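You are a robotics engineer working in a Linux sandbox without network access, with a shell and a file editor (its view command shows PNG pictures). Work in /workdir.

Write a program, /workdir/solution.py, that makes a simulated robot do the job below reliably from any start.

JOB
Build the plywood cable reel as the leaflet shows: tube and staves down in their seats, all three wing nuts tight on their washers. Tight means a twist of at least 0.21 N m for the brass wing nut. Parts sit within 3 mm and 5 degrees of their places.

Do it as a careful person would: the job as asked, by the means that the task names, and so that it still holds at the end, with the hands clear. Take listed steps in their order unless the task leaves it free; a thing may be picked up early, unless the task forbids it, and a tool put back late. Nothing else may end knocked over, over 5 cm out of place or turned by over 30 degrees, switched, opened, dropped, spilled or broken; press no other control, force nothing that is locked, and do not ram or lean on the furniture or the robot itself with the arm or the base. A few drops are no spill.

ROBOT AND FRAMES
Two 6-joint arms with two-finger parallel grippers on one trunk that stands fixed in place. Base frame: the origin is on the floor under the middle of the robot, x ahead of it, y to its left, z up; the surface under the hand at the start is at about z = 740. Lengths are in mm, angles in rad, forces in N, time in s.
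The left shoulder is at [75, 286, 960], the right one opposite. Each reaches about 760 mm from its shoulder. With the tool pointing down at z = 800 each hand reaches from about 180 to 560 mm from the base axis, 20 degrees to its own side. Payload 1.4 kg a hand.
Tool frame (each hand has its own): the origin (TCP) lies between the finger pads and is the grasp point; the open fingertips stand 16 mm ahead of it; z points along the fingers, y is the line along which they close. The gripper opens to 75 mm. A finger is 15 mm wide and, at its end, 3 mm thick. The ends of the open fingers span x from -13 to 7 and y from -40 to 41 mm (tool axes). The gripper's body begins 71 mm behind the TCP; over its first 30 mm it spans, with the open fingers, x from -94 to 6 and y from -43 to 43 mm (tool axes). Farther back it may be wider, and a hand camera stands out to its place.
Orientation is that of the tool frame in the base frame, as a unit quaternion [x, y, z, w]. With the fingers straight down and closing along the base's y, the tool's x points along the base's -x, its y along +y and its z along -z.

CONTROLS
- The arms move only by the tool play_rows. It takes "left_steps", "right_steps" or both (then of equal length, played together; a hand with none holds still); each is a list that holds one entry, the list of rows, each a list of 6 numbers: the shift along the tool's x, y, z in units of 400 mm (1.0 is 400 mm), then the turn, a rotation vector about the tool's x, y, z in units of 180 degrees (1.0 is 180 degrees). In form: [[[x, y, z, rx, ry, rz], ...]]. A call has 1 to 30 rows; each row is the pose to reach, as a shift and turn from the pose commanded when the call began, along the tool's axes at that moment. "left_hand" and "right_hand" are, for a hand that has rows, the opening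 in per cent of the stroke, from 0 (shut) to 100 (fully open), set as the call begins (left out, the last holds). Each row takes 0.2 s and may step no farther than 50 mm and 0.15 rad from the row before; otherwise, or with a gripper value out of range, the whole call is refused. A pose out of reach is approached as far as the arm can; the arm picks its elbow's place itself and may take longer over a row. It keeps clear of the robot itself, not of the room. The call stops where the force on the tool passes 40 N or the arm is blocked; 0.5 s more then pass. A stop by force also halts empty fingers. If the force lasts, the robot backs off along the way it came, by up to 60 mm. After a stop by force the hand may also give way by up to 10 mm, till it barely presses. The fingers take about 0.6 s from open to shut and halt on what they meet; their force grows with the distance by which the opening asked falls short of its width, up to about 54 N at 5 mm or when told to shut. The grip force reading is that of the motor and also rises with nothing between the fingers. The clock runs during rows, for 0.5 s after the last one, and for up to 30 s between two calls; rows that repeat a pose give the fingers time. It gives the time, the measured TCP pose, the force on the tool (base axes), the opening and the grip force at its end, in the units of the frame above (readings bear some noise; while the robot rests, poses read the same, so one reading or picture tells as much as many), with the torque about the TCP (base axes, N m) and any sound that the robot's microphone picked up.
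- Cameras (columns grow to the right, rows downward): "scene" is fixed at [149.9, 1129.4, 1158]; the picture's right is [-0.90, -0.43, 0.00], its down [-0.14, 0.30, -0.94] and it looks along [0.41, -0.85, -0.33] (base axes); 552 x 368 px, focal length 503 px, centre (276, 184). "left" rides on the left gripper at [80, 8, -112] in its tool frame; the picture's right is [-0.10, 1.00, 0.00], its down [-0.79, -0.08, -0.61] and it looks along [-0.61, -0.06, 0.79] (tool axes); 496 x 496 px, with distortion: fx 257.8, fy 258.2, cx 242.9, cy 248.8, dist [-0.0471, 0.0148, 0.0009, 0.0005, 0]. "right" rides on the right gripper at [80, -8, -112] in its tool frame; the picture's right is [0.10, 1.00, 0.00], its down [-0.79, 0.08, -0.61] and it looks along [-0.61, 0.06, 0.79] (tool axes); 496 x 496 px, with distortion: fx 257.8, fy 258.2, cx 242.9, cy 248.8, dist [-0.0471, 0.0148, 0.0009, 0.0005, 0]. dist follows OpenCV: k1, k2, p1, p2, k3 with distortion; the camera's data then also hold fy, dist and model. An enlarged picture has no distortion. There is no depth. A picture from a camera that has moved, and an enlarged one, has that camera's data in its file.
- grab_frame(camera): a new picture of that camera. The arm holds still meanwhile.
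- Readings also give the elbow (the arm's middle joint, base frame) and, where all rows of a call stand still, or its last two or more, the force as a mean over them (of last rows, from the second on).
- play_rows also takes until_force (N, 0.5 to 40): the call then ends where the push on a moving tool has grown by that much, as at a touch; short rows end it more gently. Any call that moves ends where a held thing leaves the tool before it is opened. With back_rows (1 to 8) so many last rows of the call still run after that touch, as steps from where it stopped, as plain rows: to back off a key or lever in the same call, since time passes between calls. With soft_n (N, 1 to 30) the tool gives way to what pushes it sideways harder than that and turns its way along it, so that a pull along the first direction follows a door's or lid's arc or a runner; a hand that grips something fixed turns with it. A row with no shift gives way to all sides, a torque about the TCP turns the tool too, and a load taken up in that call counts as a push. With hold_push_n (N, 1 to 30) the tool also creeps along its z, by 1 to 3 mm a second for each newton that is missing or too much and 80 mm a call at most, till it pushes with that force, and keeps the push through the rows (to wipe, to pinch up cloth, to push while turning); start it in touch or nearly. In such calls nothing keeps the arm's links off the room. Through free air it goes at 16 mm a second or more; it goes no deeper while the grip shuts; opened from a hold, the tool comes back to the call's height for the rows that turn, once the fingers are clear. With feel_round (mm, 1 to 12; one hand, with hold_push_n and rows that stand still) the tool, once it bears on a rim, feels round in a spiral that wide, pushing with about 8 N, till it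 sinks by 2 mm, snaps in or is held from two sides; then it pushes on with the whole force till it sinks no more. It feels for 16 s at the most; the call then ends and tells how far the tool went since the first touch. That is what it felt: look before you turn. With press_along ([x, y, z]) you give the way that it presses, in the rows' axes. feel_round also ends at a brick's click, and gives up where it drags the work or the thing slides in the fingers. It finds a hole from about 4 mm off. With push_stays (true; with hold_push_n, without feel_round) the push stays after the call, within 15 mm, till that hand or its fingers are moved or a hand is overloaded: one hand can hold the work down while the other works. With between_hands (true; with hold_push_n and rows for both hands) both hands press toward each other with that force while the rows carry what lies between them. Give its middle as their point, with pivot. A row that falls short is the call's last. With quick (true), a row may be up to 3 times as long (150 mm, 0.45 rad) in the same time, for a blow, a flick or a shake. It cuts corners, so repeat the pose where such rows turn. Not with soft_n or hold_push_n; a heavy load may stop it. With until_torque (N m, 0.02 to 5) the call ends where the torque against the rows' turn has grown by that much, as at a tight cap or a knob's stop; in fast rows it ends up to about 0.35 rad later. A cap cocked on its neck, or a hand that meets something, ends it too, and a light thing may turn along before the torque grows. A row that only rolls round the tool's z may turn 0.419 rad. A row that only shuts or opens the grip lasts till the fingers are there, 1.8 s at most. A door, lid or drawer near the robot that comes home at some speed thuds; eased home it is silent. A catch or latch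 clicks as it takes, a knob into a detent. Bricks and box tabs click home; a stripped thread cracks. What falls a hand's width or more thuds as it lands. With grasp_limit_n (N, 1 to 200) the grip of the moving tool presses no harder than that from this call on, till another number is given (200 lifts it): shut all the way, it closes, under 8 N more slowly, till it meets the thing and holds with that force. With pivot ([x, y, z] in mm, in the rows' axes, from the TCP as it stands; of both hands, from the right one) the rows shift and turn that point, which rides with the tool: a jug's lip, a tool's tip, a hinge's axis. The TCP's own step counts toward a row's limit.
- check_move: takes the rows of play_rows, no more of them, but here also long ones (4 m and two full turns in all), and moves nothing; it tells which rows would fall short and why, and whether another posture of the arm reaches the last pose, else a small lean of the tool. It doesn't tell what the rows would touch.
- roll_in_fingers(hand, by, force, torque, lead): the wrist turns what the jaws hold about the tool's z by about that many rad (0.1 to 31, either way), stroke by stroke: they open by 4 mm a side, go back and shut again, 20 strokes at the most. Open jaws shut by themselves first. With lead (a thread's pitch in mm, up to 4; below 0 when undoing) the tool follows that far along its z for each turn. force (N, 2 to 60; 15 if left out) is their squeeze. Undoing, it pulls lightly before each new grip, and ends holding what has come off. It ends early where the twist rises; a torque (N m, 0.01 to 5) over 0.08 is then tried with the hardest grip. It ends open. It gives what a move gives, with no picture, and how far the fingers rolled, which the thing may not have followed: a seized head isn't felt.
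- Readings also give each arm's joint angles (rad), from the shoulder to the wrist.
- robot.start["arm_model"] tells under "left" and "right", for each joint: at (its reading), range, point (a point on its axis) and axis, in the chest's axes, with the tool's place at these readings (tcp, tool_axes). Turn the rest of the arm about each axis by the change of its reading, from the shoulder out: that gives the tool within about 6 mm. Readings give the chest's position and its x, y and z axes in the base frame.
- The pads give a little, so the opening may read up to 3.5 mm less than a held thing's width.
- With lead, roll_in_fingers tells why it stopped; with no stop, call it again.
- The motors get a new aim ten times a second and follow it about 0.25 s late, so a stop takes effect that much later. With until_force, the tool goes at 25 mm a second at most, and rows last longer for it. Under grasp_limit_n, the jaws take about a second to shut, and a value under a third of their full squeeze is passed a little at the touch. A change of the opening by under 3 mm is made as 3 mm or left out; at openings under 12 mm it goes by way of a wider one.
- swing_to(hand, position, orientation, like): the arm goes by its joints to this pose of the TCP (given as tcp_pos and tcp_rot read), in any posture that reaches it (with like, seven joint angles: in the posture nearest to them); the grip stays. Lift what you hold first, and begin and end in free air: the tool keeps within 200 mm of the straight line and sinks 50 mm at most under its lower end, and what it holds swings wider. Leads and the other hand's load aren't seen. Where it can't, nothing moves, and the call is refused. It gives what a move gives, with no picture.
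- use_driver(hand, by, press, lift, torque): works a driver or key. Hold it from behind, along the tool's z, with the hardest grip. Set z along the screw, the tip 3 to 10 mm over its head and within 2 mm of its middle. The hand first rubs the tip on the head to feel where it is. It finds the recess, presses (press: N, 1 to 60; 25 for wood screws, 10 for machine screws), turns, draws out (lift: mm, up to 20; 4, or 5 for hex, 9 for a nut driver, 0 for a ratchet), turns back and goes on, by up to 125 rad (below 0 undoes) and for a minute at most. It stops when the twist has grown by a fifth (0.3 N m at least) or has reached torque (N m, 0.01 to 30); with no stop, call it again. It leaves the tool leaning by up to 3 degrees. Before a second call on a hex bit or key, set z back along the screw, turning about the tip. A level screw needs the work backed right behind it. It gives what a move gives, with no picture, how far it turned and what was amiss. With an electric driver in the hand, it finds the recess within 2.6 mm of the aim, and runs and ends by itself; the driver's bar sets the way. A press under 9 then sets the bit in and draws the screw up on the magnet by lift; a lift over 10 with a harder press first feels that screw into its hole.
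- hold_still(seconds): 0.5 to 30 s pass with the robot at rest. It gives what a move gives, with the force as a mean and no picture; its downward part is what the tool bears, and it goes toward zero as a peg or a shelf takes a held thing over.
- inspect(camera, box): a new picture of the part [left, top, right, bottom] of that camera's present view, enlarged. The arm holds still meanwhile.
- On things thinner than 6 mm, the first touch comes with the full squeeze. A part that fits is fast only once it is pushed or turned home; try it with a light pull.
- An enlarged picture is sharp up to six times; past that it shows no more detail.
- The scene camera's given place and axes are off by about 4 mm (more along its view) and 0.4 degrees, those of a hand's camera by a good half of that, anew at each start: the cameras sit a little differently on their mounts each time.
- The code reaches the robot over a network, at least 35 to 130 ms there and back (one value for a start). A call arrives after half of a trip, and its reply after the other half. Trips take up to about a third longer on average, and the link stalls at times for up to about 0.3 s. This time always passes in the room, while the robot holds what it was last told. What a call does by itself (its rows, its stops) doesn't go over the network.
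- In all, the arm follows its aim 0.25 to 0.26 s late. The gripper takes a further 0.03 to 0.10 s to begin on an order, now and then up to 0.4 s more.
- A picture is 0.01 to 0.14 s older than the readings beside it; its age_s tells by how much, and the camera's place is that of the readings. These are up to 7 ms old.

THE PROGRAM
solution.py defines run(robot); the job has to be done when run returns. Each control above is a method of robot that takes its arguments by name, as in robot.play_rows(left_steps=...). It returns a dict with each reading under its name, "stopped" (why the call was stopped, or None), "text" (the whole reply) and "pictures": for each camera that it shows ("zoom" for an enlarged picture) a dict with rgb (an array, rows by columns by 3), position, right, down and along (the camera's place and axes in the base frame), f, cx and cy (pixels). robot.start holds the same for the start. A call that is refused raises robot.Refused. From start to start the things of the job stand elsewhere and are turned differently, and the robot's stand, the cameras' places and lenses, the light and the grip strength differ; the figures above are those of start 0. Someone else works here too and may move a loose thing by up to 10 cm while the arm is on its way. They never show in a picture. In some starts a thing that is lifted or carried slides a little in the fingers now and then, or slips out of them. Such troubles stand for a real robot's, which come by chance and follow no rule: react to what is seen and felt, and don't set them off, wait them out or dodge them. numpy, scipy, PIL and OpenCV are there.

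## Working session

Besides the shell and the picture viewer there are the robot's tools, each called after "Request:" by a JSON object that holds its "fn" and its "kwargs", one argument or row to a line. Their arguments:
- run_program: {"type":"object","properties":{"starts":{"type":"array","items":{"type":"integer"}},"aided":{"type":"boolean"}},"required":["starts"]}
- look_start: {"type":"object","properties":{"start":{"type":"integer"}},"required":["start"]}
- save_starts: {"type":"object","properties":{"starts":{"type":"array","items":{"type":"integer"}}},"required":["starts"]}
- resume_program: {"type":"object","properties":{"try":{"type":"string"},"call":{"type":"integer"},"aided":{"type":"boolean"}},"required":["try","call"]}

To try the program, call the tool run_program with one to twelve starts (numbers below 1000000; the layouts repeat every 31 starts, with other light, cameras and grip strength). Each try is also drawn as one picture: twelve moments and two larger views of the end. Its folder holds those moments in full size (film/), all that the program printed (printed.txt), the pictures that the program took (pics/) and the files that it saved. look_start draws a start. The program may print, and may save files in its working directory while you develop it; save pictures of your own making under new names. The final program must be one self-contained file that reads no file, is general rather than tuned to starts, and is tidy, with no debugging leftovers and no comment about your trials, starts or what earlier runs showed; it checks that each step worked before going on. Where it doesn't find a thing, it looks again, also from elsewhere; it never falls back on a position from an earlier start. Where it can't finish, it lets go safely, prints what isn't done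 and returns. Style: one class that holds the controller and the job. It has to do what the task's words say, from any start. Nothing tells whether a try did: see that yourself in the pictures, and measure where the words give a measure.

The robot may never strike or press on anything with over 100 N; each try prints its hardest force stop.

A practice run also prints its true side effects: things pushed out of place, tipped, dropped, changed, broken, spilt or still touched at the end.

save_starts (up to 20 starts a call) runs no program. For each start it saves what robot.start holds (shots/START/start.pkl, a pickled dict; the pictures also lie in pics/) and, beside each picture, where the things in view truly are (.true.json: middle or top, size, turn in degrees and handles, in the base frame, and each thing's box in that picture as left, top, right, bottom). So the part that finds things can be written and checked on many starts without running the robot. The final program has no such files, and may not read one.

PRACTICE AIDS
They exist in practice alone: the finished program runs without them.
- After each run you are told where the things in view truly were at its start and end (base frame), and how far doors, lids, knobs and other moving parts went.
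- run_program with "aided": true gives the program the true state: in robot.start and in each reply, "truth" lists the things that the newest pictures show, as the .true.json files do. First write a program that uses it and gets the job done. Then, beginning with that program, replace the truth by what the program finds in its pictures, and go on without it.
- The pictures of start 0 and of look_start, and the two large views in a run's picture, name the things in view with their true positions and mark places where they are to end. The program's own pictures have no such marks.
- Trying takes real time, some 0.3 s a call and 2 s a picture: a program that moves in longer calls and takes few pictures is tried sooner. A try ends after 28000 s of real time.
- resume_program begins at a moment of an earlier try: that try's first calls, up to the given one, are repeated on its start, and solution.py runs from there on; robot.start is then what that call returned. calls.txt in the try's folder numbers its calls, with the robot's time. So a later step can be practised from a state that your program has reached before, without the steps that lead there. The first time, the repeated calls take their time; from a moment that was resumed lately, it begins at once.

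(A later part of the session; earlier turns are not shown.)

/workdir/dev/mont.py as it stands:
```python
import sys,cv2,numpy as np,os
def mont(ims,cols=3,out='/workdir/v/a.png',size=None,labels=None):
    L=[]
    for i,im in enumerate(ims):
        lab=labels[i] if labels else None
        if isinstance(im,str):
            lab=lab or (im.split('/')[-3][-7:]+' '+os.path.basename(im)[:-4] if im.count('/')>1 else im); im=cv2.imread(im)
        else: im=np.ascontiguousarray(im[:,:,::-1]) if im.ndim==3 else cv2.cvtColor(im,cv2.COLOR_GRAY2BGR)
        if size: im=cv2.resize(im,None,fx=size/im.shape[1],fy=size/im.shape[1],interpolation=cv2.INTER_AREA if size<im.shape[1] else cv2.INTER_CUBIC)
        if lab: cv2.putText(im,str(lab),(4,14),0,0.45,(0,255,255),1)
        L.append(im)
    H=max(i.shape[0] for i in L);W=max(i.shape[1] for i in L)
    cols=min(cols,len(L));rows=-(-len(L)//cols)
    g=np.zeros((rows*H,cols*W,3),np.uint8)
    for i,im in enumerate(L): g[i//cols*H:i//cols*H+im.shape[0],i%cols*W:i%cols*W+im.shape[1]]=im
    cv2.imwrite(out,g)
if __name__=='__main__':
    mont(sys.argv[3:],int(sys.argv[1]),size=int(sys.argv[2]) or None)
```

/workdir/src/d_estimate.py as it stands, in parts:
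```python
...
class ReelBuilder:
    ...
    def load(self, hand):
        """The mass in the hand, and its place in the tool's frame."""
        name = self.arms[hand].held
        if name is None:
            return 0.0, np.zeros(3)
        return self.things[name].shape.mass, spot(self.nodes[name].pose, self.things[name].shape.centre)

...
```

```bash
cd /workdir; cat src/h_handle.py src/i_nuts.py
```

```text
    # ------------------------------------------------------------ handling

    def touch_down(self, hand, goal, allowed, via=()):
        """Lowers the tool onto a pose at which it, or what it holds, meets a surface."""
        self.glide(hand, [*via, self.poised(hand, goal)])
        self.settle(hand, goal, allowed, tries=5)
        self.lower(hand, (self.pose(hand) - goal)[2, 3] + 7)

    def withdraw(self, hand):
        """Leaves a tight place by the way that led into it."""
        arm = self.arms[hand]
        way, arm.way_out = arm.way_out, []
        if way:
            self.glide(hand, way, free=False)

    def grasp(self, hand, name, grasp):
        """Shuts the jaws on a thing. Gives False, without touching it, where it turns out to lie otherwise than planned."""
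        arm, thing, planned = self.arms[hand], self.things[name], self.pose(name)
        self.travel(hand, self.approach(name, planned, grasp.pose)[0], grasp.opening)
        if self.look(hand, [name])[name] is False:
            thing.lost = True
            raise Trouble(f"the {name} is not where it was")
        change = untwist(invert(planned @ grasp.pose) @ self.pose(name) @ grasp.pose)
        if norm(change[:3]) > 12 or norm(change[3:]) > 0.2:
            return False
        hover, near, goal = self.approach(name, self.pose(name), grasp.pose)
        arm.way_out, arm.clear = [near, hover], grasp.opening
        if thing.kind == "top":
            self.glide(hand, [near])
            self.look(hand, [name])
            near, goal = self.approach(name, self.pose(name), grasp.pose)[1:]
            self.glide(hand, [goal], step=4)
            self.settle(hand, goal, (1.5, 1.5, 0.04, 0.04), FINGERTIP * UP)
        elif grasp.floor:
            self.touch_down(hand, goal, (1.2, None, 0.02, 0.04), [near])
        else:
            self.glide(hand, [near, goal])
            self.settle(hand, goal, (1.5, 4, 0.03, 0.04), tries=4)
        self.set_jaws(hand, grasp.shut, 30 if thing.shape.mass < 0.05 else 200)
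        thing.grasp, thing.hand = grasp, hand
        if not self.holds(hand, grasp):
            self.set_jaws(hand, grasp.opening)
            raise Trouble(f"the jaws missed the {name}")
        return True

    def holds(self, hand, grasp):
        opening = self.arms[hand].opening
        return opening > 1.5 if grasp.width is None else -5 < opening - grasp.width < 5

    def pick(self, move, name):
        hand, grasp, thing = move.hand, move.grasp, self.things[name]
        thing.failed.append(move.index)
        if self.grasp(hand, name, grasp):
            self.reparent(name, hand)
            self.arms[hand].held = name
            self.loosen(name, self.slack(name) / 4)
            self.withdraw(hand)
            self.check_hold(hand)
        thing.failed.pop()

    def check_hold(self, hand):
        """Makes sure that the hand still has its thing, and sees how it sits in the fingers."""
        name = self.arms[hand].held
        grasp = self.things[name].grasp
        if not self.holds(hand, grasp):
            raise Trouble(f"the {name} has left the fingers")
        if grasp.width is not None and self.look(hand, [name])[name] is False:
            self.loosen(name, 6 * self.slack(name))
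            if self.look(hand, [name])[name] is False:
                print(f"the {name} doesn't look right in the fingers")

    def let_go(self, hand, parent=None):
        """Opens the jaws on a thing that is borne by something else now, and withdraws."""
        arm = self.arms[hand]
        name, grasp = arm.held, invert(self.nodes[arm.held].pose)
        self.reparent(name, parent)
        arm.held = None
        self.relax(hand)
        self.set_jaws(hand, self.things[name].grasp.opening)
        arm.way_out = self.approach(name, self.pose(name), grasp)[1::-1]
        self.withdraw(hand)

    def put(self, move, name):
        """Sets the held thing down on a free spot."""
        hand, thing = move.hand, self.things[name]
        self.travel(hand, self.approach(name, move.place, invert(self.nodes[name].pose))[0])
        self.check_hold(hand)
        hover, near, goal = self.approach(name, move.place, invert(self.nodes[name].pose))
        self.arms[hand].way_out = [near, hover]
        self.touch_down(hand, goal, (3, None, 0.025, 0.06), [near])
        result = shift(*(self.pose(name) - move.place)[:2, 3]) @ move.result
        self.let_go(hand)
        self.anchor(name, None, result, self.room_spread(name, result, 2, 0.7, 0.01, 2 / thing.shape.radius))
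        thing.lost = thing.grasp.width is None

    def locate(self, name):
        """Searches for a thing near where it was, from several sides, and then all over the table."""
        near, views = self.centre(name), []
        self.things[name].lost = True
        offsets = {hand: near[:2] - self.nodes[hand + " base"].pose[:2, 3] for hand in SIDE}
        nearer = min(SIDE, key=lambda hand: norm(offsets[hand]))
        for count, (hand, side) in enumerate([(nearer, 0.2), (nearer, -0.2), (OTHER[nearer], 0.0)]):
            distance, heading = norm(offsets[hand]), np.arctan2(offsets[hand][1], offsets[hand][0]) + side
            radius = np.clip(distance - 110, 240, 440)
            tool = pointing(polar(radius, heading, 25), heading, (radius - 240) / 450, 2 * side)
            self.travel(hand, self.nodes[hand + " base"].pose @ tool, None if self.arms[hand].held else 75)
            views.append(self.shoot(hand))
            if count and self.find(views, name, self.stances(name), near[:2], 140, least=0.65):
                return
        for hand in SIDE:
            self.park(hand)
        if not self.find(views + self.survey_pictures(), name, self.stances(name)):
            raise Trouble(f"the {name} is nowhere to be seen")

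    def recover(self):
        """After trouble: notes what has left the fingers, and gets the hands out of tight places."""
        for hand, arm in self.arms.items():
            if arm.held and not self.holds(hand, self.things[arm.held].grasp):
                name, arm.held = arm.held, None
                self.reparent(name, None)
                self.things[name].lost = True
            if arm.way_out and not arm.held:
                self.relax(hand)
                self.set_jaws(hand, arm.clear)
            try:
                self.withdraw(hand)
            except Trouble as trouble:
                print(trouble)

    def bring(self, name, to_seat=True):
        """Brings a part to its seat, or just out of the reel's way, by as many picks and puts as that takes."""
        troubles = 0
        for _ in range(24):
            try:
                if self.things[name].lost:
                    self.locate(name)
                if self.done(name):
                    return
                if self.things[name].seat is not None:
                    self.tighten(self.things[name].hand, name)
                    continue
                move = self.plan(name, self.seats(name) if to_seat else None)
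                if self.nodes[name].parent != move.hand:
                    self.pick(move, name)
                elif move.last and to_seat:
                    self.mount(move, name)
                else:
                    self.put(move, name)
                    if move.last and not self.things[name].lost:
                        return
            except Trouble as trouble:
                print(trouble)
                troubles += 1
                self.recover()
                if troubles > 7:
                    break
        raise Trouble(f"the {name} could not be brought to its place")

    # ------------------------------------------------------------ mounting

    def cover(self):
        """The flange that shows from above."""
        return "reel" if self.things["top"].seat is None else "top"

    def sight(self, hand, name, guide, seat, whole=False):
        """Observes the held part together with what it is to go onto."""
        shape = self.things[name].shape
        foot = shape.outline[shape.outline[:, 2] < shape.low[2] + 25]
        points = np.vstack([carry(self.pose(name), foot), carry(self.pose(guide) @ seat, foot)])
        if whole:
            points = np.vstack([points, carry(self.pose("reel"), self.shapes["reel"].outline)])
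        names = [other for other in self.others(name) if self.nodes[other].parent == "reel"
                 and (whole or self.things[other].kind in ("rod", "hub", "top"))]
        seen = self.look(hand, [self.cover()] + [other for other in names if other != self.cover()] + [name], points)
        if seen[name] is False:
            self.check_hold(hand)
        return seen

    def aim(self, hand, name, guide, seat, miss):
        """Poises the held part over the point where it meets its guide. Gives the point of the tool that it leads with."""
        seating, shape = SEATINGS[self.things[name].kind], self.things[name].shape
        level, tilt, yaw = seating.aim
        for count in range(4):
            self.sight(hand, name, guide, seat)
            goal = shift(*miss) @ self.pose(guide) @ seat @ shift(z=seating.guide) @ invert(self.nodes[name].pose)
            focus = spot(self.nodes[name].pose, np.r_[shape.centre[:2], shape.low[2]])
            loose = 1 + 0.25 * count
            if not self.settle(hand, goal, (level * loose, None, tilt * loose, yaw * loose), focus):
                break
        return focus

    def height_over(self, name, guide, seat):
        shape = self.things[name].shape
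        return (spot(self.pose(name), shape.centre) - spot(self.pose(guide) @ seat, shape.centre))[2]

    def mount(self, move, name):
        """Puts the held part into its seat and lets go of it; a nut is started on its thread."""
        hand, thing, arm = move.hand, self.things[name], self.arms[move.hand]
        seating, guide = SEATINGS[thing.kind], "reel"
        if thing.kind in ("washer", "nut"):
            guide = min((f"rod {k}" for k in range(3)), key=lambda rod: norm((self.pose(rod) - move.place)[:2, 3]))
        seat = invert(self.pose(guide)) @ move.place

        def entry():
            return [pose @ invert(self.nodes[name].pose) for pose in self.entry(name, self.pose(guide) @ seat)]

        self.travel(hand, entry()[0])
        self.check_hold(hand)
        if self.sight(hand, name, guide, seat, whole=True)[self.cover()] is False:
            self.note_step("reel not seen")
        arm.way_out = entry()[1::-1]
        meeting = self.pose(guide) @ seat @ shift(z=seating.guide) @ invert(self.nodes[name].pose)
        self.glide(hand, [entry()[1], self.poised(hand, meeting)])
        for attempt in range(6):
            focus = self.aim(hand, name, guide, seat, self.rng.normal(size=2) * 0.5 * (attempt > 1))
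            self.lower(hand, self.height_over(name, guide, seat) - seating.guide + (6 if thing.kind == "nut" else 11), focus)
            sunk = seating.guide - self.height_over(name, guide, seat)
            self.note_step(name, "lowered", sunk)
            if sunk > 3 if thing.kind != "nut" else sunk > 1 and self.start_thread(hand, name, guide, focus):
                break
            self.lower(hand, -POISE - max(0, sunk), focus)
        else:
            raise Trouble(f"the {name} doesn't go in")
        thing.seat = invert(self.pose("reel")) @ self.pose(guide) @ seat
        if thing.kind == "nut":
            self.reparent(name, guide)
            arm.held = None
        else:
            self.glide(hand, [entry()[-1]], step=3, free=False, press=3 + 9.81 * thing.shape.mass, focus=focus)
            self.note_step(name, "pressed", self.height_over(name, guide, seat))
            self.let_go(hand, "reel")
            self.check_seat(hand, name)

    def check_seat(self, hand, name):
        """Looks whether a part is down in its seat; if not, it counts as loose again."""
        thing = self.things[name]
        self.anchor(name, "reel", thing.seat, self.room_spread(name, thing.seat, 0.8, 1.5, 0.012, 0.012))
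        doubt = self.room_spread(name, self.pose(name), 3, 4, 0.05, 0.04)
        frame = "reel" if name == "top" else self.cover()
        seen = False
        for points in (carry(self.pose(frame), self.things[frame].shape.outline), None):
            view = self.shoot(hand, self.surroundings(name) if points is None else points)
            for other in self.others(name):
                if other == frame or self.things[other].kind in ("rod", "hub") and self.nodes[other].parent == "reel":
                    self.observe(view, other, self.slack(other))
            seen = self.observe(view, name, doubt) or seen
        moves = carry(self.nodes[name].pose, thing.shape.outline) - carry(thing.seat, thing.shape.outline)
        self.note_step(name, "seated", seen, untwist(invert(thing.seat) @ self.nodes[name].pose) * [1, 1, 1, 57, 57, 57], moves[:, 2].max())
        if not seen or moves[:, 2].max() > 2.5 or norm(moves.mean(0)) > 2.8:
            self.reparent(name, None)
            thing.seat, thing.lost = None, not seen
            raise Trouble(f"the {name} is not down in its seat")

    def note_step(self, *what):
        pass

    # ------------------------------------------------------------ wing nuts

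    def swing(self, hand, rod, height, angles, grasp):
        """The joint readings at which the tool holds a nut on a rod, at a height over the rod's tip and at some angles."""
        return self.solve(hand, self.pose(rod) @ shift(z=height) @ turn("z", angles) @ grasp)

    def nut_state(self, name, rod):
        """The height of a nut over a rod's tip, and its angle."""
        pose = invert(self.pose(rod)) @ self.pose(name)
        return pose[2, 3], np.arctan2(pose[1, 0], pose[0, 0])

    def start_thread(self, hand, name, rod, focus):
        """Turns the held nut on the rod's tip with a light push. Gives whether it has sunk onto the thread."""
        grasp, (height, start) = invert(self.nodes[name].pose), self.nut_state(name, rod)
        path = self.swing(hand, rod, height, start - np.linspace(0, PI, 13), grasp)
        for _ in range(2):
            self.play({hand: path}, free=False, press=4, focus=focus)
            self.look(hand, ["hub", name], carry(self.pose(rod), polar(35, HEADINGS)))
            self.note_step(name, "started", self.nut_state(name, rod)[0])
            if self.nut_state(name, rod)[0] < -3.8:
                return True
            self.play({hand: path[::-1]}, free=False, press=4, focus=focus)
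        return False

    def stroke_range(self, hand, rod, grasp):
        """The angles between which the hand can turn a nut on a rod."""
        angles = np.arange(0, 4 * PI, 0.03)
        runs = ndimage.label(joint_slack(self.swing(hand, rod, -8, angles, grasp)) > 0.04)[0]
        angles = angles[runs == np.bincount(runs, minlength=2)[1:].argmax() + 1]
        if len(angles) < 80:
            raise Trouble(f"the hand can't turn a nut on the {rod}")
        return max(angles[0], (angles[0] + angles[-1] - PI) / 2), angles[-1]

    def watch_nut(self, hand, name, turned):
        """Sees where a nut has got to after it was turned by some angle."""
        rod = self.nodes[name].parent
        height, angle = self.nut_state(name, rod)
        pose = shift(z=max(NUT_HOME, height - turned * PITCH / (2 * PI))) @ turn("z", angle - turned)
        self.anchor(name, rod, pose, [0.15, 0.15, 0.4, 0.006, 0.006, 0.25])
        near = [other for other in self.others(name) if self.things[other].kind == "washer"]
        return self.look(hand, ["top", "hub", *near, name], carry(self.pose(rod), polar(45, HEADINGS)))[name]

    def wrist_twist(self, hand):
        """The torque with which the wrist turns what it holds clockwise, less the wrist's own friction."""
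        arm = self.arms[hand]
        lag, friction = (STIFFNESS[5] * (command - arm.q)[5] for command in (arm.command, self.lead(hand, arm.q, 1.0)))
        return (lag + arm.torque[2]) / 2 - friction

    def tighten(self, hand, name):
        """Runs a nut down its rod by half turns, then in short steps until the twist is well above what is asked."""
        arm, thing, rod = self.arms[hand], self.things[name], self.nodes[name].parent
        grasp = shift(z=2.5) @ thing.shape.grasps[0].pose
        low, high = self.stroke_range(hand, rod, grasp)
        height, angle = self.nut_state(name, rod)
        tool = invert(self.pose(rod)) @ self.pose(hand) @ invert(grasp)
        now, turned, unseen = high + wrap(np.arctan2(tool[1, 0], tool[0, 0]) - high + PI / 2) - PI / 2, 0.0, 0

        def swing_to(goal, **options):
            angles = np.linspace(now, goal, int(abs(goal - now) / 0.4) + 2)
            self.play({hand: self.swing(hand, rod, height, angles[1:], grasp)}, **options)
            tool = self.pose(rod) @ shift(z=height) @ turn("z", goal) @ grasp
            arm.way_out, arm.clear = [shift(z=25) @ tool, shift(z=HOVER) @ tool], WING_CLEARANCE
            return goal

        def square(angle):
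            return min(high, high + 0.7 - (high + 0.7 - angle) % PI)

        if norm(tool[:3, 3]) > 25:
            now = square(angle)
            tool = self.pose(rod) @ shift(z=height) @ turn("z", now) @ grasp
            self.travel(hand, shift(z=HOVER) @ tool, WING_CLEARANCE)
            self.watch_nut(hand, name, 0.0)
            self.glide(hand, [self.pose(rod) @ shift(z=height + 25) @ turn("z", now) @ grasp])
        for _ in range(26):
            self.set_jaws(hand, WING_CLEARANCE)
            now = swing_to(square(angle - turned), quick=True)
            unseen = 0 if self.watch_nut(hand, name, turned) else unseen + 1
            if unseen > 1:
                thing.seat, thing.lost = None, True
                raise Trouble(f"the {name} is not on its rod")
            height, angle = self.nut_state(name, rod)
            if abs(square(angle) - now) > 0.25:
                now = swing_to(square(angle), quick=True)
            self.set_jaws(hand, 0, 30)
            start, twists = now, [0.0]
            if height > NUT_HOME + 1.6 * PITCH:
                now = swing_to(low, free=False, quick=True, press=3.0 * (height > -5.5))
            while now > low + 0.01 and twists[-1] < TIGHT:
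                now = swing_to(max(low, now - np.clip((TIGHT + 0.06 - twists[-1]) / NUT_STIFFNESS, 0.15, 0.8)), free=False)
                twists.append(self.wrist_twist(hand))
            turned = start - now
            self.note_step(name, "stroke", height, angle, turned, twists[1:])
            if twists[-1] >= TIGHT:
                self.relax(hand)
                self.set_jaws(hand, WING_CLEARANCE)
                self.withdraw(hand)
                self.watch_nut(hand, name, turned)
                if self.nut_state(name, rod)[0] > NUT_HOME + 1.2:
                    raise Trouble(f"the {name} binds above its washer")
                thing.tight = True
                return
        raise Trouble(f"the {name} doesn't come tight")
```

```bash
cd /workdir; cat src/j_job.py src/z_dev.py dev/lg.py dev/pv.py build.sh dev/t_all.py
```

```text
    # ------------------------------------------------------------ the job

    def survey_pictures(self):
        """Pictures of the whole table, from both hands high above it and from the scene camera."""
        views = []
        for stations in zip(*SURVEY_STATIONS.values()):
            paths = {}
            for hand, (heading, radius, height, lean, roll) in zip(SURVEY_STATIONS, stations):
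                goal = arm_joints(pointing(polar(radius, heading, height - 960), heading, lean, roll))
                paths[hand] = self.paced(np.array([self.arms[hand].q, goal]), 30, 15)
            self.play(paths, opening=75)
            views += [self.shoot(hand) for hand in SIDE]
        return views + [self.shoot("scene")]

    def stances(self, name):
        """The ways in which a thing may lie: its rest, the height of its floor, and how loose its tilt is."""
        kind = kind_of(name)
        rests = self.shapes[kind].rests
        if kind == "top":
            return [(rests[0], TABLE, 0.12)]
        if kind in ("washer", "nut"):
            floors = [TABLE + 2, TABLE + 10] + [self.pose("top")[2, 3] + 1] * (self.things["top"].seat is not None)
            return [(EYE, TABLE + BOARD + RIB, 0.01)] * (kind == "washer") + [(rest, floor, 0.04) for floor in floors for rest in rests]
        return [(rests[0], TABLE, 0.002 if kind == "reel" else 0.004)]

    def survey(self):
        """Finds the parts and maps the table. What stays hidden is searched for again when it is needed."""
        views = self.survey_pictures()
        for name in PARTS:
            if not self.find(views, name, self.stances(name)):
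                self.register(name, shift(450, 0, TABLE), np.ones(6))
                self.things[name].lost = True
            if name == "washer 2":
                self.place_board()
        self.map_table(views)
        for k, place in enumerate(ROD_PLACES):
            self.register(f"rod {k}", shift(*place + ROD_TOP * UP), [0.2, 0.2, 0.4, 0.002, 0.002, 0.001], "reel")

    def seats(self, name):
        """The poses in the room at which a part may be mounted."""
        kind = kind_of(name)
        yaws = {"stave": np.zeros(1), "top": THIRDS, "hub": THIRDS}.get(kind, HEADINGS)
        places = [EYE]
        if kind == "stave":
            places = turn("z", THIRDS + PI / 3)
        elif kind in ("washer", "nut"):
            places = [shift(*self.nodes[f"rod {k}"].pose[:2, 3]) for k in range(3)]
        taken = [thing.seat for thing in self.things.values() if thing.kind == kind and thing.seat is not None]
        seats = np.array([shift(z=SEATINGS[kind].height) @ place @ turn("z", yaw) for place in places for yaw in yaws])
        centre = self.shapes[kind].centre
        return self.pose("reel") @ seats[[all(norm(spot(seat, centre) - spot(other, centre)) > 20 for other in taken)
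                                          for seat in seats]]

    def choose_station(self):
        """The nearest free place for the reel at which the left hand can turn a nut on each rod, and what is in the way."""
        here, base = self.centre("reel")[:2], self.nodes["left base"].pose[:2, 3]
        places = np.vstack([here, np.stack(np.meshgrid(np.arange(280, 560, 8.0), np.arange(-60, 460, 8.0)), -1).reshape(-1, 2)])
        drags, radii = norm(places - here), norm(places - base)
        sweeps = np.where(drags > 0, SWEEP - 20 + np.minimum(drags / 6, 20), 0)
        farthest = norm(places[:, None] - here + carry(self.pose("reel"), ROD_PLACES)[:, :2] - base).max(1)
        costs = drags / 60 + (np.maximum(farthest - FARTHEST_ROD, 0) / 9) ** 2 + (np.maximum(330 - radii, 0) / 20) ** 2
        costs += 2 * (drags > 0) + (np.maximum(140 - self.inland[map_cells(places)], 0) / 15) ** 2 * (drags > 0)
        costs += np.where(self.off_rest[map_cells(places)] < sweeps, 1000, 0)
        blockers = {}
        for name in self.others("reel"):
            if self.nodes[name].parent is None:
                outline = carry(self.pose(name), self.things[name].shape.outline)[:, None, :2]
                overlap = sweeps - segment_distance(outline, here, places).min(0)
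                if kind_of(name) in ("board", "washer", "top"):
                    costs += (np.maximum(overlap, 0) / 3) ** 2
                else:
                    blockers[name] = overlap > 0
                    costs += 4 * blockers[name]
        best = costs.argmin()
        return places[best], [name for name, blocks in blockers.items() if blocks[best]]

    def drag_reel(self, place):
        """Pulls the reel over the table by one of its rods."""
        grasps = self.shapes["reel"].grasps
        poses = np.array([grasp.pose for grasp in grasps])
        start, way = self.pose("reel"), np.r_[place - self.centre("reel")[:2], 0]
        leading = unit((start @ poses - start)[:, :2, 3]) @ unit(way[:2])
        costs = {hand: 4 * (1 - leading) + sum(self.move_cost(hand, "reel", shift(*share * way) @ start, poses, grasps[0].opening, False)
                                               for share in (0, 0.5, 1.1)) for hand in SIDE}
        hand = min(SIDE, key=lambda hand: costs[hand].min())
        if np.isinf(costs[hand].min()):
            raise Trouble("no way to pull the reel")
        grasp = grasps[costs[hand].argmin()]
        if self.grasp(hand, "reel", grasp):
            before = self.pose(hand)
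            try:
                self.glide(hand, [shift(*way + 6 * unit(way)) @ before], step=5, free=False, press=1.5)
            finally:
                pose = shift(*(self.pose(hand) - before)[:2, 3]) @ self.pose("reel")
                self.anchor("reel", None, pose, self.room_spread("reel", pose, 3 + norm(way) / 20, 0.5, 0.002, norm(way) / 600))
                self.arms[hand].way_out = self.approach("reel", self.pose(hand), EYE)[1::-1]
            self.relax(hand)
            self.set_jaws(hand, grasp.opening)
            self.withdraw(hand)
            self.things["reel"].lost = not self.look(hand, ["reel"])["reel"]

    def station_reel(self):
        """Brings the bottom flange to where the left hand can work all three rods from above."""
        for _ in range(5):
            try:
                if self.things["reel"].lost:
                    self.locate("reel")
                place, blockers = self.choose_station()
                if norm(place - self.centre("reel")[:2]) < 14:
                    return
                self.kept = self.centre("reel")[:2], place
                for name in blockers:
                    self.bring(name, to_seat=False)
                self.drag_reel(place)
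            except Trouble as trouble:
                print(trouble)
                self.recover()
            finally:
                self.kept = None

    def shaded(self, name):
        """Whether neither hand could get at a thing once the top flange is on."""
        self.register("top shadow", shift(z=SEATINGS["top"].height), np.full(6, 1e-3), "reel")
        pose, gone = self.pose(name), [other for other in PARTS if other != "reel"]
        grasps = [grasp for grasp in self.things[name].shape.grasps if pose[2, :3] @ grasp.up > 0.97]
        tools = np.stack(self.approach(name, pose, np.array([grasp.pose for grasp in grasps])), 1)
        cost = min(self.path_cost(hand, tools, grasps[-1].opening, gone).min() for hand in SIDE)
        del self.things["top shadow"]
        return cost > 9

    def clear_shade(self):
        """Moves the nuts that the finished reel would put out of reach."""
        for name in self.others(None):
            if kind_of(name) == "nut" and self.shaded(name):
                try:
                    self.bring(name, to_seat=False)
                except Trouble as trouble:
                    print(trouble)

    def do_step(self, kind):
        """Mounts all parts of a kind, the nearest first. One that gives trouble is tried again after the others."""
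        names = sorted((name for name in PARTS if kind_of(name) == kind), key=lambda name: self.centre(name)[0])
        for last_round in (False, True):
            for name in names:
                if not self.done(name):
                    try:
                        self.bring(name)
                    except Trouble as trouble:
                        if last_round or any(arm.held for arm in self.arms.values()):
                            raise
                        print(trouble)

    def done(self, name):
        thing = self.things[name]
        return thing.seat is not None and (thing.kind != "nut" or thing.tight)

    def finish(self):
        """Sets down what is still in a hand and takes both hands clear."""
        for hand, arm in self.arms.items():
            try:
                self.recover()
                if arm.held:
                    self.bring(arm.held, to_seat=False)
                self.park(hand)
            except Trouble as trouble:
                print(trouble)

    def build(self):
        try:
            self.survey()
            self.station_reel()
            self.clear_shade()
            for kind in SEATINGS:
                self.do_step(kind)
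        except Trouble as trouble:
            print(trouble)
        self.finish()
        undone = [name for name in PARTS[1:] if name not in self.things or not self.done(name)]
        print("not done: " + ", ".join(undone) if undone else "the reel is built and its nuts are tight")


def run(robot):
    ReelBuilder(robot).build()


# ================================================================ development harness (not part of the final program)
import os, pickle, time, json, traceback
np.set_printoptions(precision=2, suppress=True, linewidth=220)
cv2.setNumThreads(1)


class Recorder:
    def __init__(self, robot):
        self.real, self.start, self.Refused = robot, robot.start, robot.Refused
        self.log, self.n, self.t, self.truth, self.shots, self.last = [], 0, 0.0, None, 0, robot.start

    def __getattr__(self, name):
        def call(**k):
            self.n += 1
            r = getattr(self.real, name)(**k)
            e = dict(r)
            e['pictures'] = {c: {a: b for a, b in p.items() if a != 'rgb'} for c, p in r.get('pictures', {}).items()}
            self.shots += len(e['pictures'])
            self.log.append((name, k, e))
            self.t = r.get('t', self.t)
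            self.truth = r.get('truth', self.truth)
            if 'left_tcp_pos' in r: self.last = r
            if r.get('stopped'): print('   STOP', self.n, r['stopped'])
            if name == 'play_rows':
                extra = [l for l in r['text'].split('\n') if not l.startswith(('left_', 'right_', 'chest', 't:', 'stops so far')) and 'allow a turn' not in l and l.strip()]
                if extra: print('   TEXT', self.n, ' | '.join(extra)[:260])
            return r
        return call


class Dev(ReelBuilder):
    def __init__(self, robot):
        super().__init__(robot)
        self.fits = []

    def say(self, *a):
        print('[%d %.0fs]' % (self.robot.n, self.robot.t), *a, flush=True)

    def shoot(self, camera, points=None):
        view = super().shoot(camera, points)
        view.n, view.shot = self.robot.n, self.robot.shots
        return view

    def note_fit(self, view, name, fit):
        self.fits.append(dict(n=view.n, shot=view.shot, name=name, camera=view.camera, quality=fit.quality, surprise=fit.surprise, pose=fit.pose, cam=view.pose,
                              px=project(view, carry(fit.pose, fit.edges[:, 0])).astype(np.float32), good=fit.good, info=getattr(fit, 'information', None),
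                              joints=view.joints, load={h: self.load(h) for h in SIDE}))

    def note_find(self, name, best):
        self.finds = getattr(self, 'finds', []) + [(name, round(best.quality, 2))]

    def note_step(self, *what):
        self.say(*[np.round(w, 2) if not isinstance(w, (str, bool, type(None))) else w for w in what])

    def plan(self, name, seats):
        t0 = time.process_time(); m = super().plan(name, seats)
        self.say('plan', name, ' '.join('%s%d/%.0f' % (c[0][0], c[1], c[2]) for c in self.chain), '%.0fs' % (time.process_time() - t0))
        return m

    def settle(self, hand, goal, allowed, focus=np.zeros(3), tries=7):
        n = super().settle(hand, goal, allowed, focus, tries)
        self.settles = getattr(self, 'settles', []) + [(self.robot.n, n)]
        return n

    def bring(self, name, to_seat=True):
        try:
            super().bring(name, to_seat)
        finally:
            self.snapshot(); self.say('END', name, 'done' if self.done(name) else ''); self.dump()

    def survey(self):
        super().survey(); self.snapshot(); self.say('survey', ' '.join('%s:%.2f' % f for f in self.finds if f[1] < 0.7))

    def station_reel(self):
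        super().station_reel(); self.snapshot(); self.say('stationed', self.centre('reel').round())

    def dump(self):
        start = {k: v for k, v in self.robot.start.items()}
        pickle.dump(dict(n0=getattr(self, 'n0', 0), start=start, log=self.robot.log, fits=self.fits, settles=getattr(self, 'settles', [])), open('log.pkl', 'wb'))

    def snapshot(self, tag=''):
        state = {k: v for k, v in self.__dict__.items() if k not in ('robot', 'shapes', 'fits', 'things')}
        state['things'] = {n: SimpleNamespace(**{k: v for k, v in vars(t).items() if k != 'shape'}) for n, t in self.things.items()}
        state['lenses'] = {c: SimpleNamespace(f=v.f, centre=v.centre, size=v.size) for c, v in self.lenses.items()}
        pickle.dump(state, open('snap_%04d.pkl' % self.robot.n, 'wb'))
        if tag: self.say('SNAP', tag)

    @classmethod
    def restore(cls, robot, path):
        self = cls.__new__(cls)
        self.__dict__.update(pickle.load(open(path, 'rb')))
        self.robot, self.fits = robot, []
        self.shapes = {kind: make() for kind, make in KINDS.items()}
        for t in self.things.values():
            t.shape = self.shapes[t.kind]
            for k, v in dict(hand='left', tight=False, failed=[]).items(): vars(t).setdefault(k, v)
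        robot.n = self.n0 = int(path[-8:-4])
        return self


# lg.py run first last [hand] : one line per call
import pickle,sys,numpy as np
np.set_printoptions(precision=1,suppress=True,linewidth=200)
d=pickle.load(open('/workdir/runs/%s/log.pkl'%sys.argv[1],'rb')); a,b=int(sys.argv[2]),int(sys.argv[3]); h=sys.argv[4] if len(sys.argv)>4 else 'left'
n0=d.get('n0',0)
for i,(n,k,r) in enumerate(d['log'],n0+1):
    if a<=i<=b:
        if 'left_tcp_pos' in r:
            print(i,n[:4],len(k.get(h+'_steps',[[]])[0]),k.get(h+'_hand','') and round(k[h+'_hand']*.75),np.array(r[h+'_tcp_pos']),'F',np.array(r[h+'_ft_force']),'o',r[h+'_opening'],r[h+'_grip_force'],r['stopped'] or '')
        else:
            print(i,n[:4],' '.join('%s q%.2f s%.0f n%d'%(f['name'],f['quality'],f['surprise'],len(f['good'])) for f in d['fits'] if f['n']==i))
# pv.py run size cols n1 n2 ... : pictures of calls with fitted edges
import glob,sys,pickle,cv2,numpy as np
sys.path.insert(0,'/workdir/dev')
from mont import mont
run='/workdir/runs/'+sys.argv[1]; d=pickle.load(open(run+'/log.pkl','rb')); n0=d.get('n0',0)
f=[x for x in sorted(glob.glob(run+'/pics/*.png')) if '/000_' not in x]
shots=[i for i,(n,k,r) in enumerate(d['log'],n0+1) for _ in r.get('pictures',{})]
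f=f[len(f)-len(shots):]; ims=[];labs=[]
for a in sys.argv[4:]:
    n=int(a.strip('r')); 
    if n not in shots: n=min(shots,key=lambda s:abs(s-n))
    im=cv2.imread(f[shots.index(n)])[:,:,::-1].copy(); lab=str(n)
    for x in d['fits']:
        if x['n']==n and 'r' not in a:
            lab+=' %s %.2f'%(x['name'][:2],x['quality'])
            for u,g in zip(x['px'],x['good']): cv2.circle(im,(int(u[0]*4),int(u[1]*4)),4,(0,255,0) if g else (255,0,0),-1,cv2.LINE_AA,2)
    ims.append(im);labs.append(lab)
mont(ims,int(sys.argv[3]),size=int(sys.argv[2]),labels=labs)
#!/bin/bash
# build.sh [test file]  -> dev solution.py ; build.sh final -> clean solution.py
cd /workdir
if [ "$1" = final ]; then cat src/[a-y]_*.py > solution.py; else cat src/[a-y]_*.py src/z_dev.py $1 > solution.py; fi
python3 -c "import ast;ast.parse(open('solution.py').read())" && wc -l solution.py
def run(robot):
    b = Dev(Recorder(robot))
    try:
        b.build()
    except Exception:
        traceback.print_exc(limit=-4)
    finally:
        b.dump()
```

```bash
cd /workdir; cat runs/026_start27/printed.txt | cut -c1-170 | tail -45; python3 dev/lg.py 026_start27 244 300
```

```text
[188 271s] stave 1 lowered 6.08
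[189 272s] stave 1 pressed -0.92
[194 276s] stave 1 seated True [-0.12 -0.37 -0.71 -0.1   0.09  0.39] -0.67
[194 276s] END stave 1 done
[194 276s] plan top l22/4 0s
[203 294s] plan top l120/2 0s
[213 305s] top lowered 9.71
[214 308s] top pressed 5.14
[219 312s] top seated True [0.3  0.13 0.06 0.14 0.01 0.16] 0.39
[219 312s] END top done
[219 312s] plan hub l157/4 0s
[230 327s] plan hub l216/2 0s
[238 336s] hub lowered 8.97
[239 337s] hub pressed -0.65
[244 341s] hub seated True [ 0.01  0.23 -0.64 -0.13  0.01  0.42] -0.5
[244 341s] END hub done
[244 341s] plan washer 2 l4/16 1s
[255 358s] plan washer 2 l168/7 0s
[263 367s] washer 2 lowered 2.48
[297 398s] washer 2 lowered 2.53
[331 430s] washer 2 lowered 0.31
[365 471s] washer 2 lowered -13.89
[399 513s] washer 2 lowered -15.77
[433 562s] washer 2 lowered -23.27
the washer 2 doesn't go in
no way to move the washer 2
no way to move the washer 2
no way to move the washer 2
no way to move the washer 2
no way to move the washer 2
no way to move the washer 2
no way to move the washer 2
[435 566s] END washer 2 
the washer 2 could not be brought to its place
no way to move the washer 2
no way to move the washer 2
no way to move the washer 2
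no way to move the washer 2
no way to move the washer 2
no way to move the washer 2
no way to move the washer 2
no way to move the washer 2
[435 566s] END washer 2 
the washer 2 could not be brought to its place
not done: washer 0, washer 1, washer 2, nut 0, nut 1, nut 2
244 insp top q0.90 s1 n79 rod 0 q0.75 s0 n65 rod 1 q0.89 s2 n64 rod 2 q0.65 s1 n63 hub q0.82 s2 n179
245 play 13 36 [432.4 -14.7 812. ] F [1.2 0.  4.5] o 36.4 0.1 
246 insp washer 2 q1.00 s1 n58
247 play 9  [444.3 -14.9 769.2] F [-7.   5.5  1.9] o 36.4 0.1 
248 play 2  [450.  -14.2 771.1] F [ 1.9 -2.2 -1.2] o 36.4 0.0 
249 play 2  [448.2 -13.7 770.6] F [ 2.9 -1.9  0.1] o 36.4 0.0 
250 play 2  [447.8 -14.5 770.2] F [ 3.  -2.4 -0.1] o 36.4 0.0 
251 play 2  [444.3 -16.7 770. ] F [-1.1  1.9 -0.1] o 36.4 0.1 
252 play 5  [441.8 -14.  760.6] F [-4.9  4.1  4.3] o 36.4 0.1 
253 play 1 0.0 [442.  -14.2 760.5] F [-6.2  6.3  5.1] o 21.8 26.9 
254 play 9  [429.9 -14.9 810.8] F [ 5.6 -4.4 -2.6] o 21.8 26.4 
255 insp washer 2 q1.00 s0 n37
256 play 11  [386.7 210.9 935.5] F [ 4.5 -2.6  2.3] o 21.8 26.5 
257 insp washer 2 q0.95 s0 n37
258 insp top q0.90 s2 n120 hub q0.82 s2 n174 rod 0 q0.79 s0 n63 rod 1 q0.64 s0 n64 rod 2 q0.60 s0 n62 washer 2 q0.81 s1 n37
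259 play 6  [386.6 214.2 910.6] F [-0.7 -0.2  3.2] o 21.8 26.7 
260 insp hub q0.88 s1 n34 rod 1 q0.84 s2 n62 washer 2 q1.00 s0 n37
261 play 2  [386.9 214.5 910.9] F [ 1.7  0.  -1.1] o 21.8 27.0 
262 insp hub q0.95 s2 n39 rod 1 q0.81 s0 n62 washer 2 q1.00 s0 n38
263 play 6  [385.6 214.7 900.2] F [-6.8  1.6  4.8] o 21.8 26.2 
264 play 4  [386.6 213.8 906.7] F [ 2.6 -0.5 -2.1] o 21.8 26.3 
265 insp hub q0.95 s0 n38 rod 1 q0.78 s0 n46 washer 2 q0.95 s11 n37
266 play 2  [388.5 214.3 907. ] F [ 1.1 -0.6 -0.1] o 21.8 25.9 
267 play 2  [387.8 213.4 906.2] F [ 0.3 -0.4 -0.4] o 21.8 26.0 
268 play 2  [387.8 213.5 906.2] F [0.8 0.5 0.1] o 21.8 26.4 
269 play 2  [387.1 215.1 905.2] F [-2.  -0.1 -0.7] o 21.8 26.4 
270 play 2  [387.2 215.1 905.2] F [-0.3 -0.9  0.1] o 21.8 27.0 
271 play 2  [386.9 214.4 905.2] F [ 1.7 -1.6  0.1] o 21.8 26.6 
272 play 2  [387.  214.7 905.2] F [ 1.5 -0.8  1.1] o 21.8 26.0 
273 insp hub q0.98 s1 n43 rod 1 q0.79 s0 n62 washer 2 q0.89 s0 n37
274 play 2  [387.2 215.3 905.4] F [ 2.6 -1.2  0.1] o 21.8 25.9 
275 play 2  [386.8 214.1 905.2] F [ 1.7 -0.9  0.6] o 21.8 26.4 
276 play 2  [386.8 214.5 905.2] F [ 2.8 -1.3 -0.8] o 21.8 26.3 
277 play 2  [387.  214.3 905.3] F [ 2.1 -0.2 -0.2] o 21.8 26.4 
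278 play 2  [386.9 214.1 905.3] F [ 3.3 -1.9  0.3] o 21.8 26.5 
279 play 2  [387.  214.4 905.3] F [ 2.7 -1.1  0.6] o 21.8 26.6 
280 play 2  [387.  214.5 905.3] F [-1.1  1.5 -1.1] o 21.8 26.4 
281 insp hub q0.95 s2 n44 rod 1 q0.81 s1 n62 washer 2 q0.89 s0 n37
282 play 2  [387.  214.3 905.3] F [ 2.8 -0.7  0.8] o 21.8 27.2 
283 play 2  [387.2 214.8 905.3] F [0.7 0.4 0.2] o 21.8 26.0 
284 play 2  [387.3 215.4 905.4] F [ 1.8 -1.2  0.2] o 21.8 26.4 
285 play 2  [387.2 215.1 905.4] F [ 2.  -1.2  0.5] o 21.8 25.9 
286 play 2  [387.4 214.8 905.4] F [ 1.5 -0.5  0.5] o 21.8 26.5 
287 play 2  [387.2 215.  905.3] F [ 1.4 -0.2  0.1] o 21.8 26.6 
288 play 2  [387.3 215.  905.4] F [ 2.  -1.6  0. ] o 21.8 26.8 
289 insp hub q0.98 s1 n43 rod 1 q0.81 s0 n62 washer 2 q0.81 s0 n37
290 play 2  [387.6 215.  905.5] F [ 1.  -0.6 -1. ] o 21.8 26.4 
291 play 2  [387.  215.1 905.3] F [-1.7  0.1 -1. ] o 21.8 26.8 
292 play 2  [387.1 215.2 905.3] F [-0.2 -1.2 -0.9] o 21.8 26.6 
293 play 2  [387.1 215.2 905.3] F [ 1.  -0.7  0.4] o 21.8 27.0 
294 play 2  [387.  215.  905.3] F [ 1.4 -0.6  0.1] o 21.8 25.7 
295 play 2  [388.  214.4 905.8] F [ 2.3 -0.6 -0.4] o 21.8 26.6 
296 play 2  [386.6 214.6 904.4] F [ 0.5  0.2 -1.1] o 21.8 26.5 
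297 play 5  [386.2 214.8 899.1] F [-7.2  2.4  4.9] o 21.8 26.1 
298 play 4  [387.5 214.3 908.1] F [ 3.7 -1.4  0. ] o 21.8 26.5 
299 insp hub q0.88 s0 n48 rod 1 q0.85 s0 n62 washer 2 q0.82 s1 n38
300 play 2  [385.6 213.8 906.7] F [ 0.2 -0.2 -2.6] o 21.8 26.5 
```

```bash
cd /workdir; python3 dev/pv.py 026_start27 330 4 255 260 262 265 273 299 332 366
```

```text
(no output)
```

View /workdir/v/a.png

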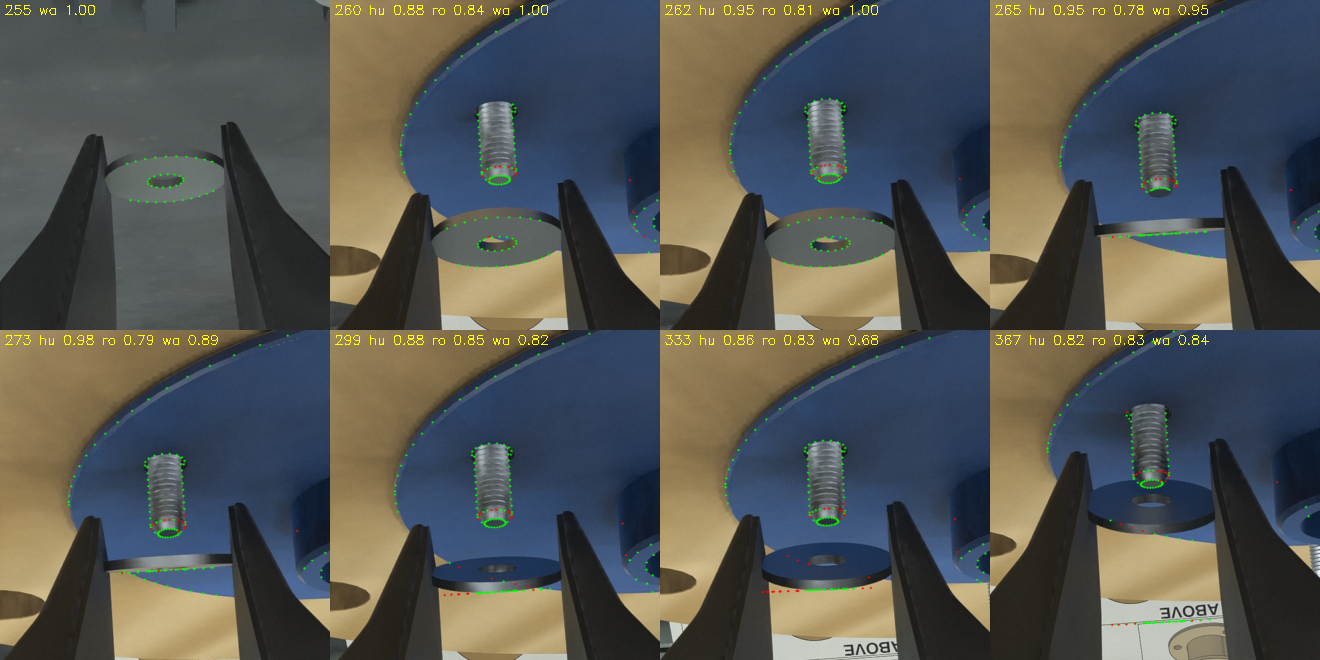

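```bash
cd /workdir; cat > dev/q1.py <<'E'
import pickle,sys,numpy as np
np.set_printoptions(precision=2,suppress=True,linewidth=200)
d=pickle.load(open('/workdir/runs/026_start27/log.pkl','rb'))
for n in (260,262,265):
    r=d['log'][n-1][2]
    print(n,[t for t in r['truth'] if 'washer' in str(t.get('name')) or 'hub' in str(t.get('name'))] if isinstance(r['truth'],list) else r['truth'])
    for f in d['fits']:
        if f['n']==n: print('  ',f['name'],'cam',f['pose'][:3,3],'room',(f['cam']@f['pose'])[:3,3], (f['cam']@f['pose'])[:3,2], 'sd',np.sqrt(np.diag(np.linalg.inv(f['info']+1e-6*np.eye(6))))[:5])
E
python3 dev/q1.py | cut -c1-900; python3 dev/lg.py 026_start26 128 145 right
```

```text
260 [{'name': 'hub plate', 'centre': [418.0, 253.0, 892.0], 'size': [122.0, 124.0, 16.0], 'yaw': -95.0, 'tilt': 0, 'foot_top_z': [884.0, 900.0]}, {'name': 'wide washer', 'centre': [451.0, 68.0, 757.0], 'size': [23.0, 22.0, 2.0], 'yaw': -93.0, 'tilt': 0, 'foot_top_z': [756.0, 758.0]}, {'name': 'wide washer', 'centre': [449.0, 24.0, 757.0], 'size': [23.0, 22.0, 2.0], 'yaw': -93.0, 'tilt': 0, 'foot_top_z': [756.0, 758.0]}, {'name': 'wide washer', 'centre': [394.0, 212.0, 909.0], 'size': [23.0, 22.0, 2.0], 'yaw': -98.0, 'tilt': 2, 'foot_top_z': [908.0, 910.0]}]
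   hub cam [ 45.04 -32.62 170.54] room [417.55 255.87 884.43] [-0.  0.  1.] sd [0.17 0.35 0.21 0.01 0.  ]
   rod 1 cam [  2.18 -21.03 146.28] room [389.83 216.29 899.67] [-0.  0.  1.] sd [3.18 6.01 3.05 0.06 0.03]
   washer 2 cam [  1.67 -11.89 145.28] room [391.   214.85 908.52] [-0.02  0.01  1.  ] sd [3.16 0.16 1.22 0.01 0.01]
262 [{'name': 'hub plate', 'centre': [418.0, 253.0, 892.0], 'size': [122.0, 124.0, 16.0], 'yaw': -95.0, 'tilt': 0, 'foot_top_z': [884.0, 900.0]}, {'name': 'wide washer', 'centre': [451.0, 68.0, 757.0], 'size': [23.0, 22.0, 2.0], 'yaw': -93.0, 'tilt': 0, 'foot_top_z': [756.0, 758.0]}, {'name': 'wide washer', 'centre': [449.0, 24.0, 757.0], 'size': [23.0, 22.0, 2.0], 'yaw': -93.0, 'tilt': 0, 'foot_top_z': [756.0, 758.0]}, {'name': 'wide washer', 'centre': [394.0, 212.0, 909.0], 'size': [23.0, 22.0, 2.0], 'yaw': -98.0, 'tilt': 2, 'foot_top_z': [908.0, 910.0]}]
   hub cam [ 44.31 -32.97 170.47] room [417.14 255.36 884.02] [-0.  0.  1.] sd [0.17 0.36 0.24 0.   0.  ]
   rod 1 cam [  1.55 -21.26 146.15] room [389.62 215.93 899.49] [0. 0. 1.] sd [2.24 4.26 2.16 0.05 0.03]
   washer 2 cam [  1.67 -11.9  145.35] room [391.3  215.25 908.69] [-0.03  0.01  1.  ] sd [2.96 0.15 1.15 0.01 0.01]
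265 [{'name': 'hub plate', 'centre': [418.0, 253.0, 892.0], 'size': [122.0, 124.0, 16.0], 'yaw': -95.0, 'tilt': 0, 'foot_top_z': [884.0, 900.0]}, {'name': 'wide washer', 'centre': [451.0, 68.0, 757.0], 'size': [23.0, 22.0, 2.0], 'yaw': -93.0, 'tilt': 0, 'foot_top_z': [756.0, 758.0]}, {'name': 'wide washer', 'centre': [449.0, 24.0, 757.0], 'size': [23.0, 22.0, 2.0], 'yaw': -93.0, 'tilt': 0, 'foot_top_z': [756.0, 758.0]}, {'name': 'wide washer', 'centre': [394.0, 212.0, 905.0], 'size': [23.0, 22.0, 2.0], 'yaw': -100.0, 'tilt': 19, 'foot_top_z': [900.0, 909.0]}]
   hub cam [ 44.44 -27.89 169.86] room [417.11 255.6  884.01] [-0.  0.  1.] sd [0.19 0.36 0.21 0.   0.  ]
   rod 1 cam [  1.72 -16.54 145.37] room [389.61 216.06 899.43] [0. 0. 1.] sd [2.57 4.87 2.35 0.12 0.06]
   washer 2 cam [  1.65 -11.22 142.47] room [388.32 215.82 905.38] [ 0.34 -0.06  0.94] sd [359.73  17.46   0.69   0.01   0.01]
128 play 3  [399.8 164.  883.3] F [ 7.2 12.6 -0.4] o 9.6 56.8 
129 play 2  [399.2 163.3 882.1] F [ 0.1  0.5 -1.1] o 9.6 57.0 
130 insp reel q0.81 s1 n31 rod 1 q0.87 s0 n15 stave 1 q0.95 s0 n59
131 play 5  [398.7 163.3 871. ] F [-0.6  0.3  2.8] o 9.6 57.2 
132 play 2  [397.1 165.8 870.3] F [2.5 3.8 4.8] o 9.6 57.3 
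133 play 1  [398.3 165.6 876.2] F [ -7.6 -12.7  -1.9] o 9.6 56.6 
134 play 1 30 [400.5 168.2 881.6] F [1.6 3.2 1.7] o 29.4 0.2 
135 play 23  [ 264.9 -439.1  999.5] F [ 4.6 -1.9  2.4] o 29.4 0.1 
136 play 0  [ 264.8 -438.5  999.1] F [ 3.5 -1.3  2.1] o 29.4 0.1 
137 insp top q0.84 s6 n195
138 play 0  [ 264.7 -438.5  999.1] F [ 3.8 -1.4  3.6] o 29.4 0.0 
139 insp top q0.88 s2 n164
140 play 0  [ 264.5 -438.4  999. ] F [ 4.6 -2.7  2.2] o 29.4 0.1 
141 play 0  [ 264.7 -438.3  998.7] F [-0.2  0.5 -0.1] o 29.4 0.0 stopped in row 1 (left hand): the force on the tool passed its limit at 40 N (the readings are from after the stop); the commanded pose is now the measured one
142 swin 0  [ 264.7 -438.3  998.7] F [-0.5 -0.2 -0.8] o 29.4 0.0 
143 play 0  [ 264.7 -438.3  998.7] F [ 0.1 -0.1 -0.9] o 29.4 0.1 
144 play 0  [ 264.7 -438.3  998.7] F [0.  0.4 0.6] o 29.4 0.1 
145 play 0  [ 264.7 -438.3  998.7] F [-0.1 -0.4 -0.2] o 29.4 0.1 
```

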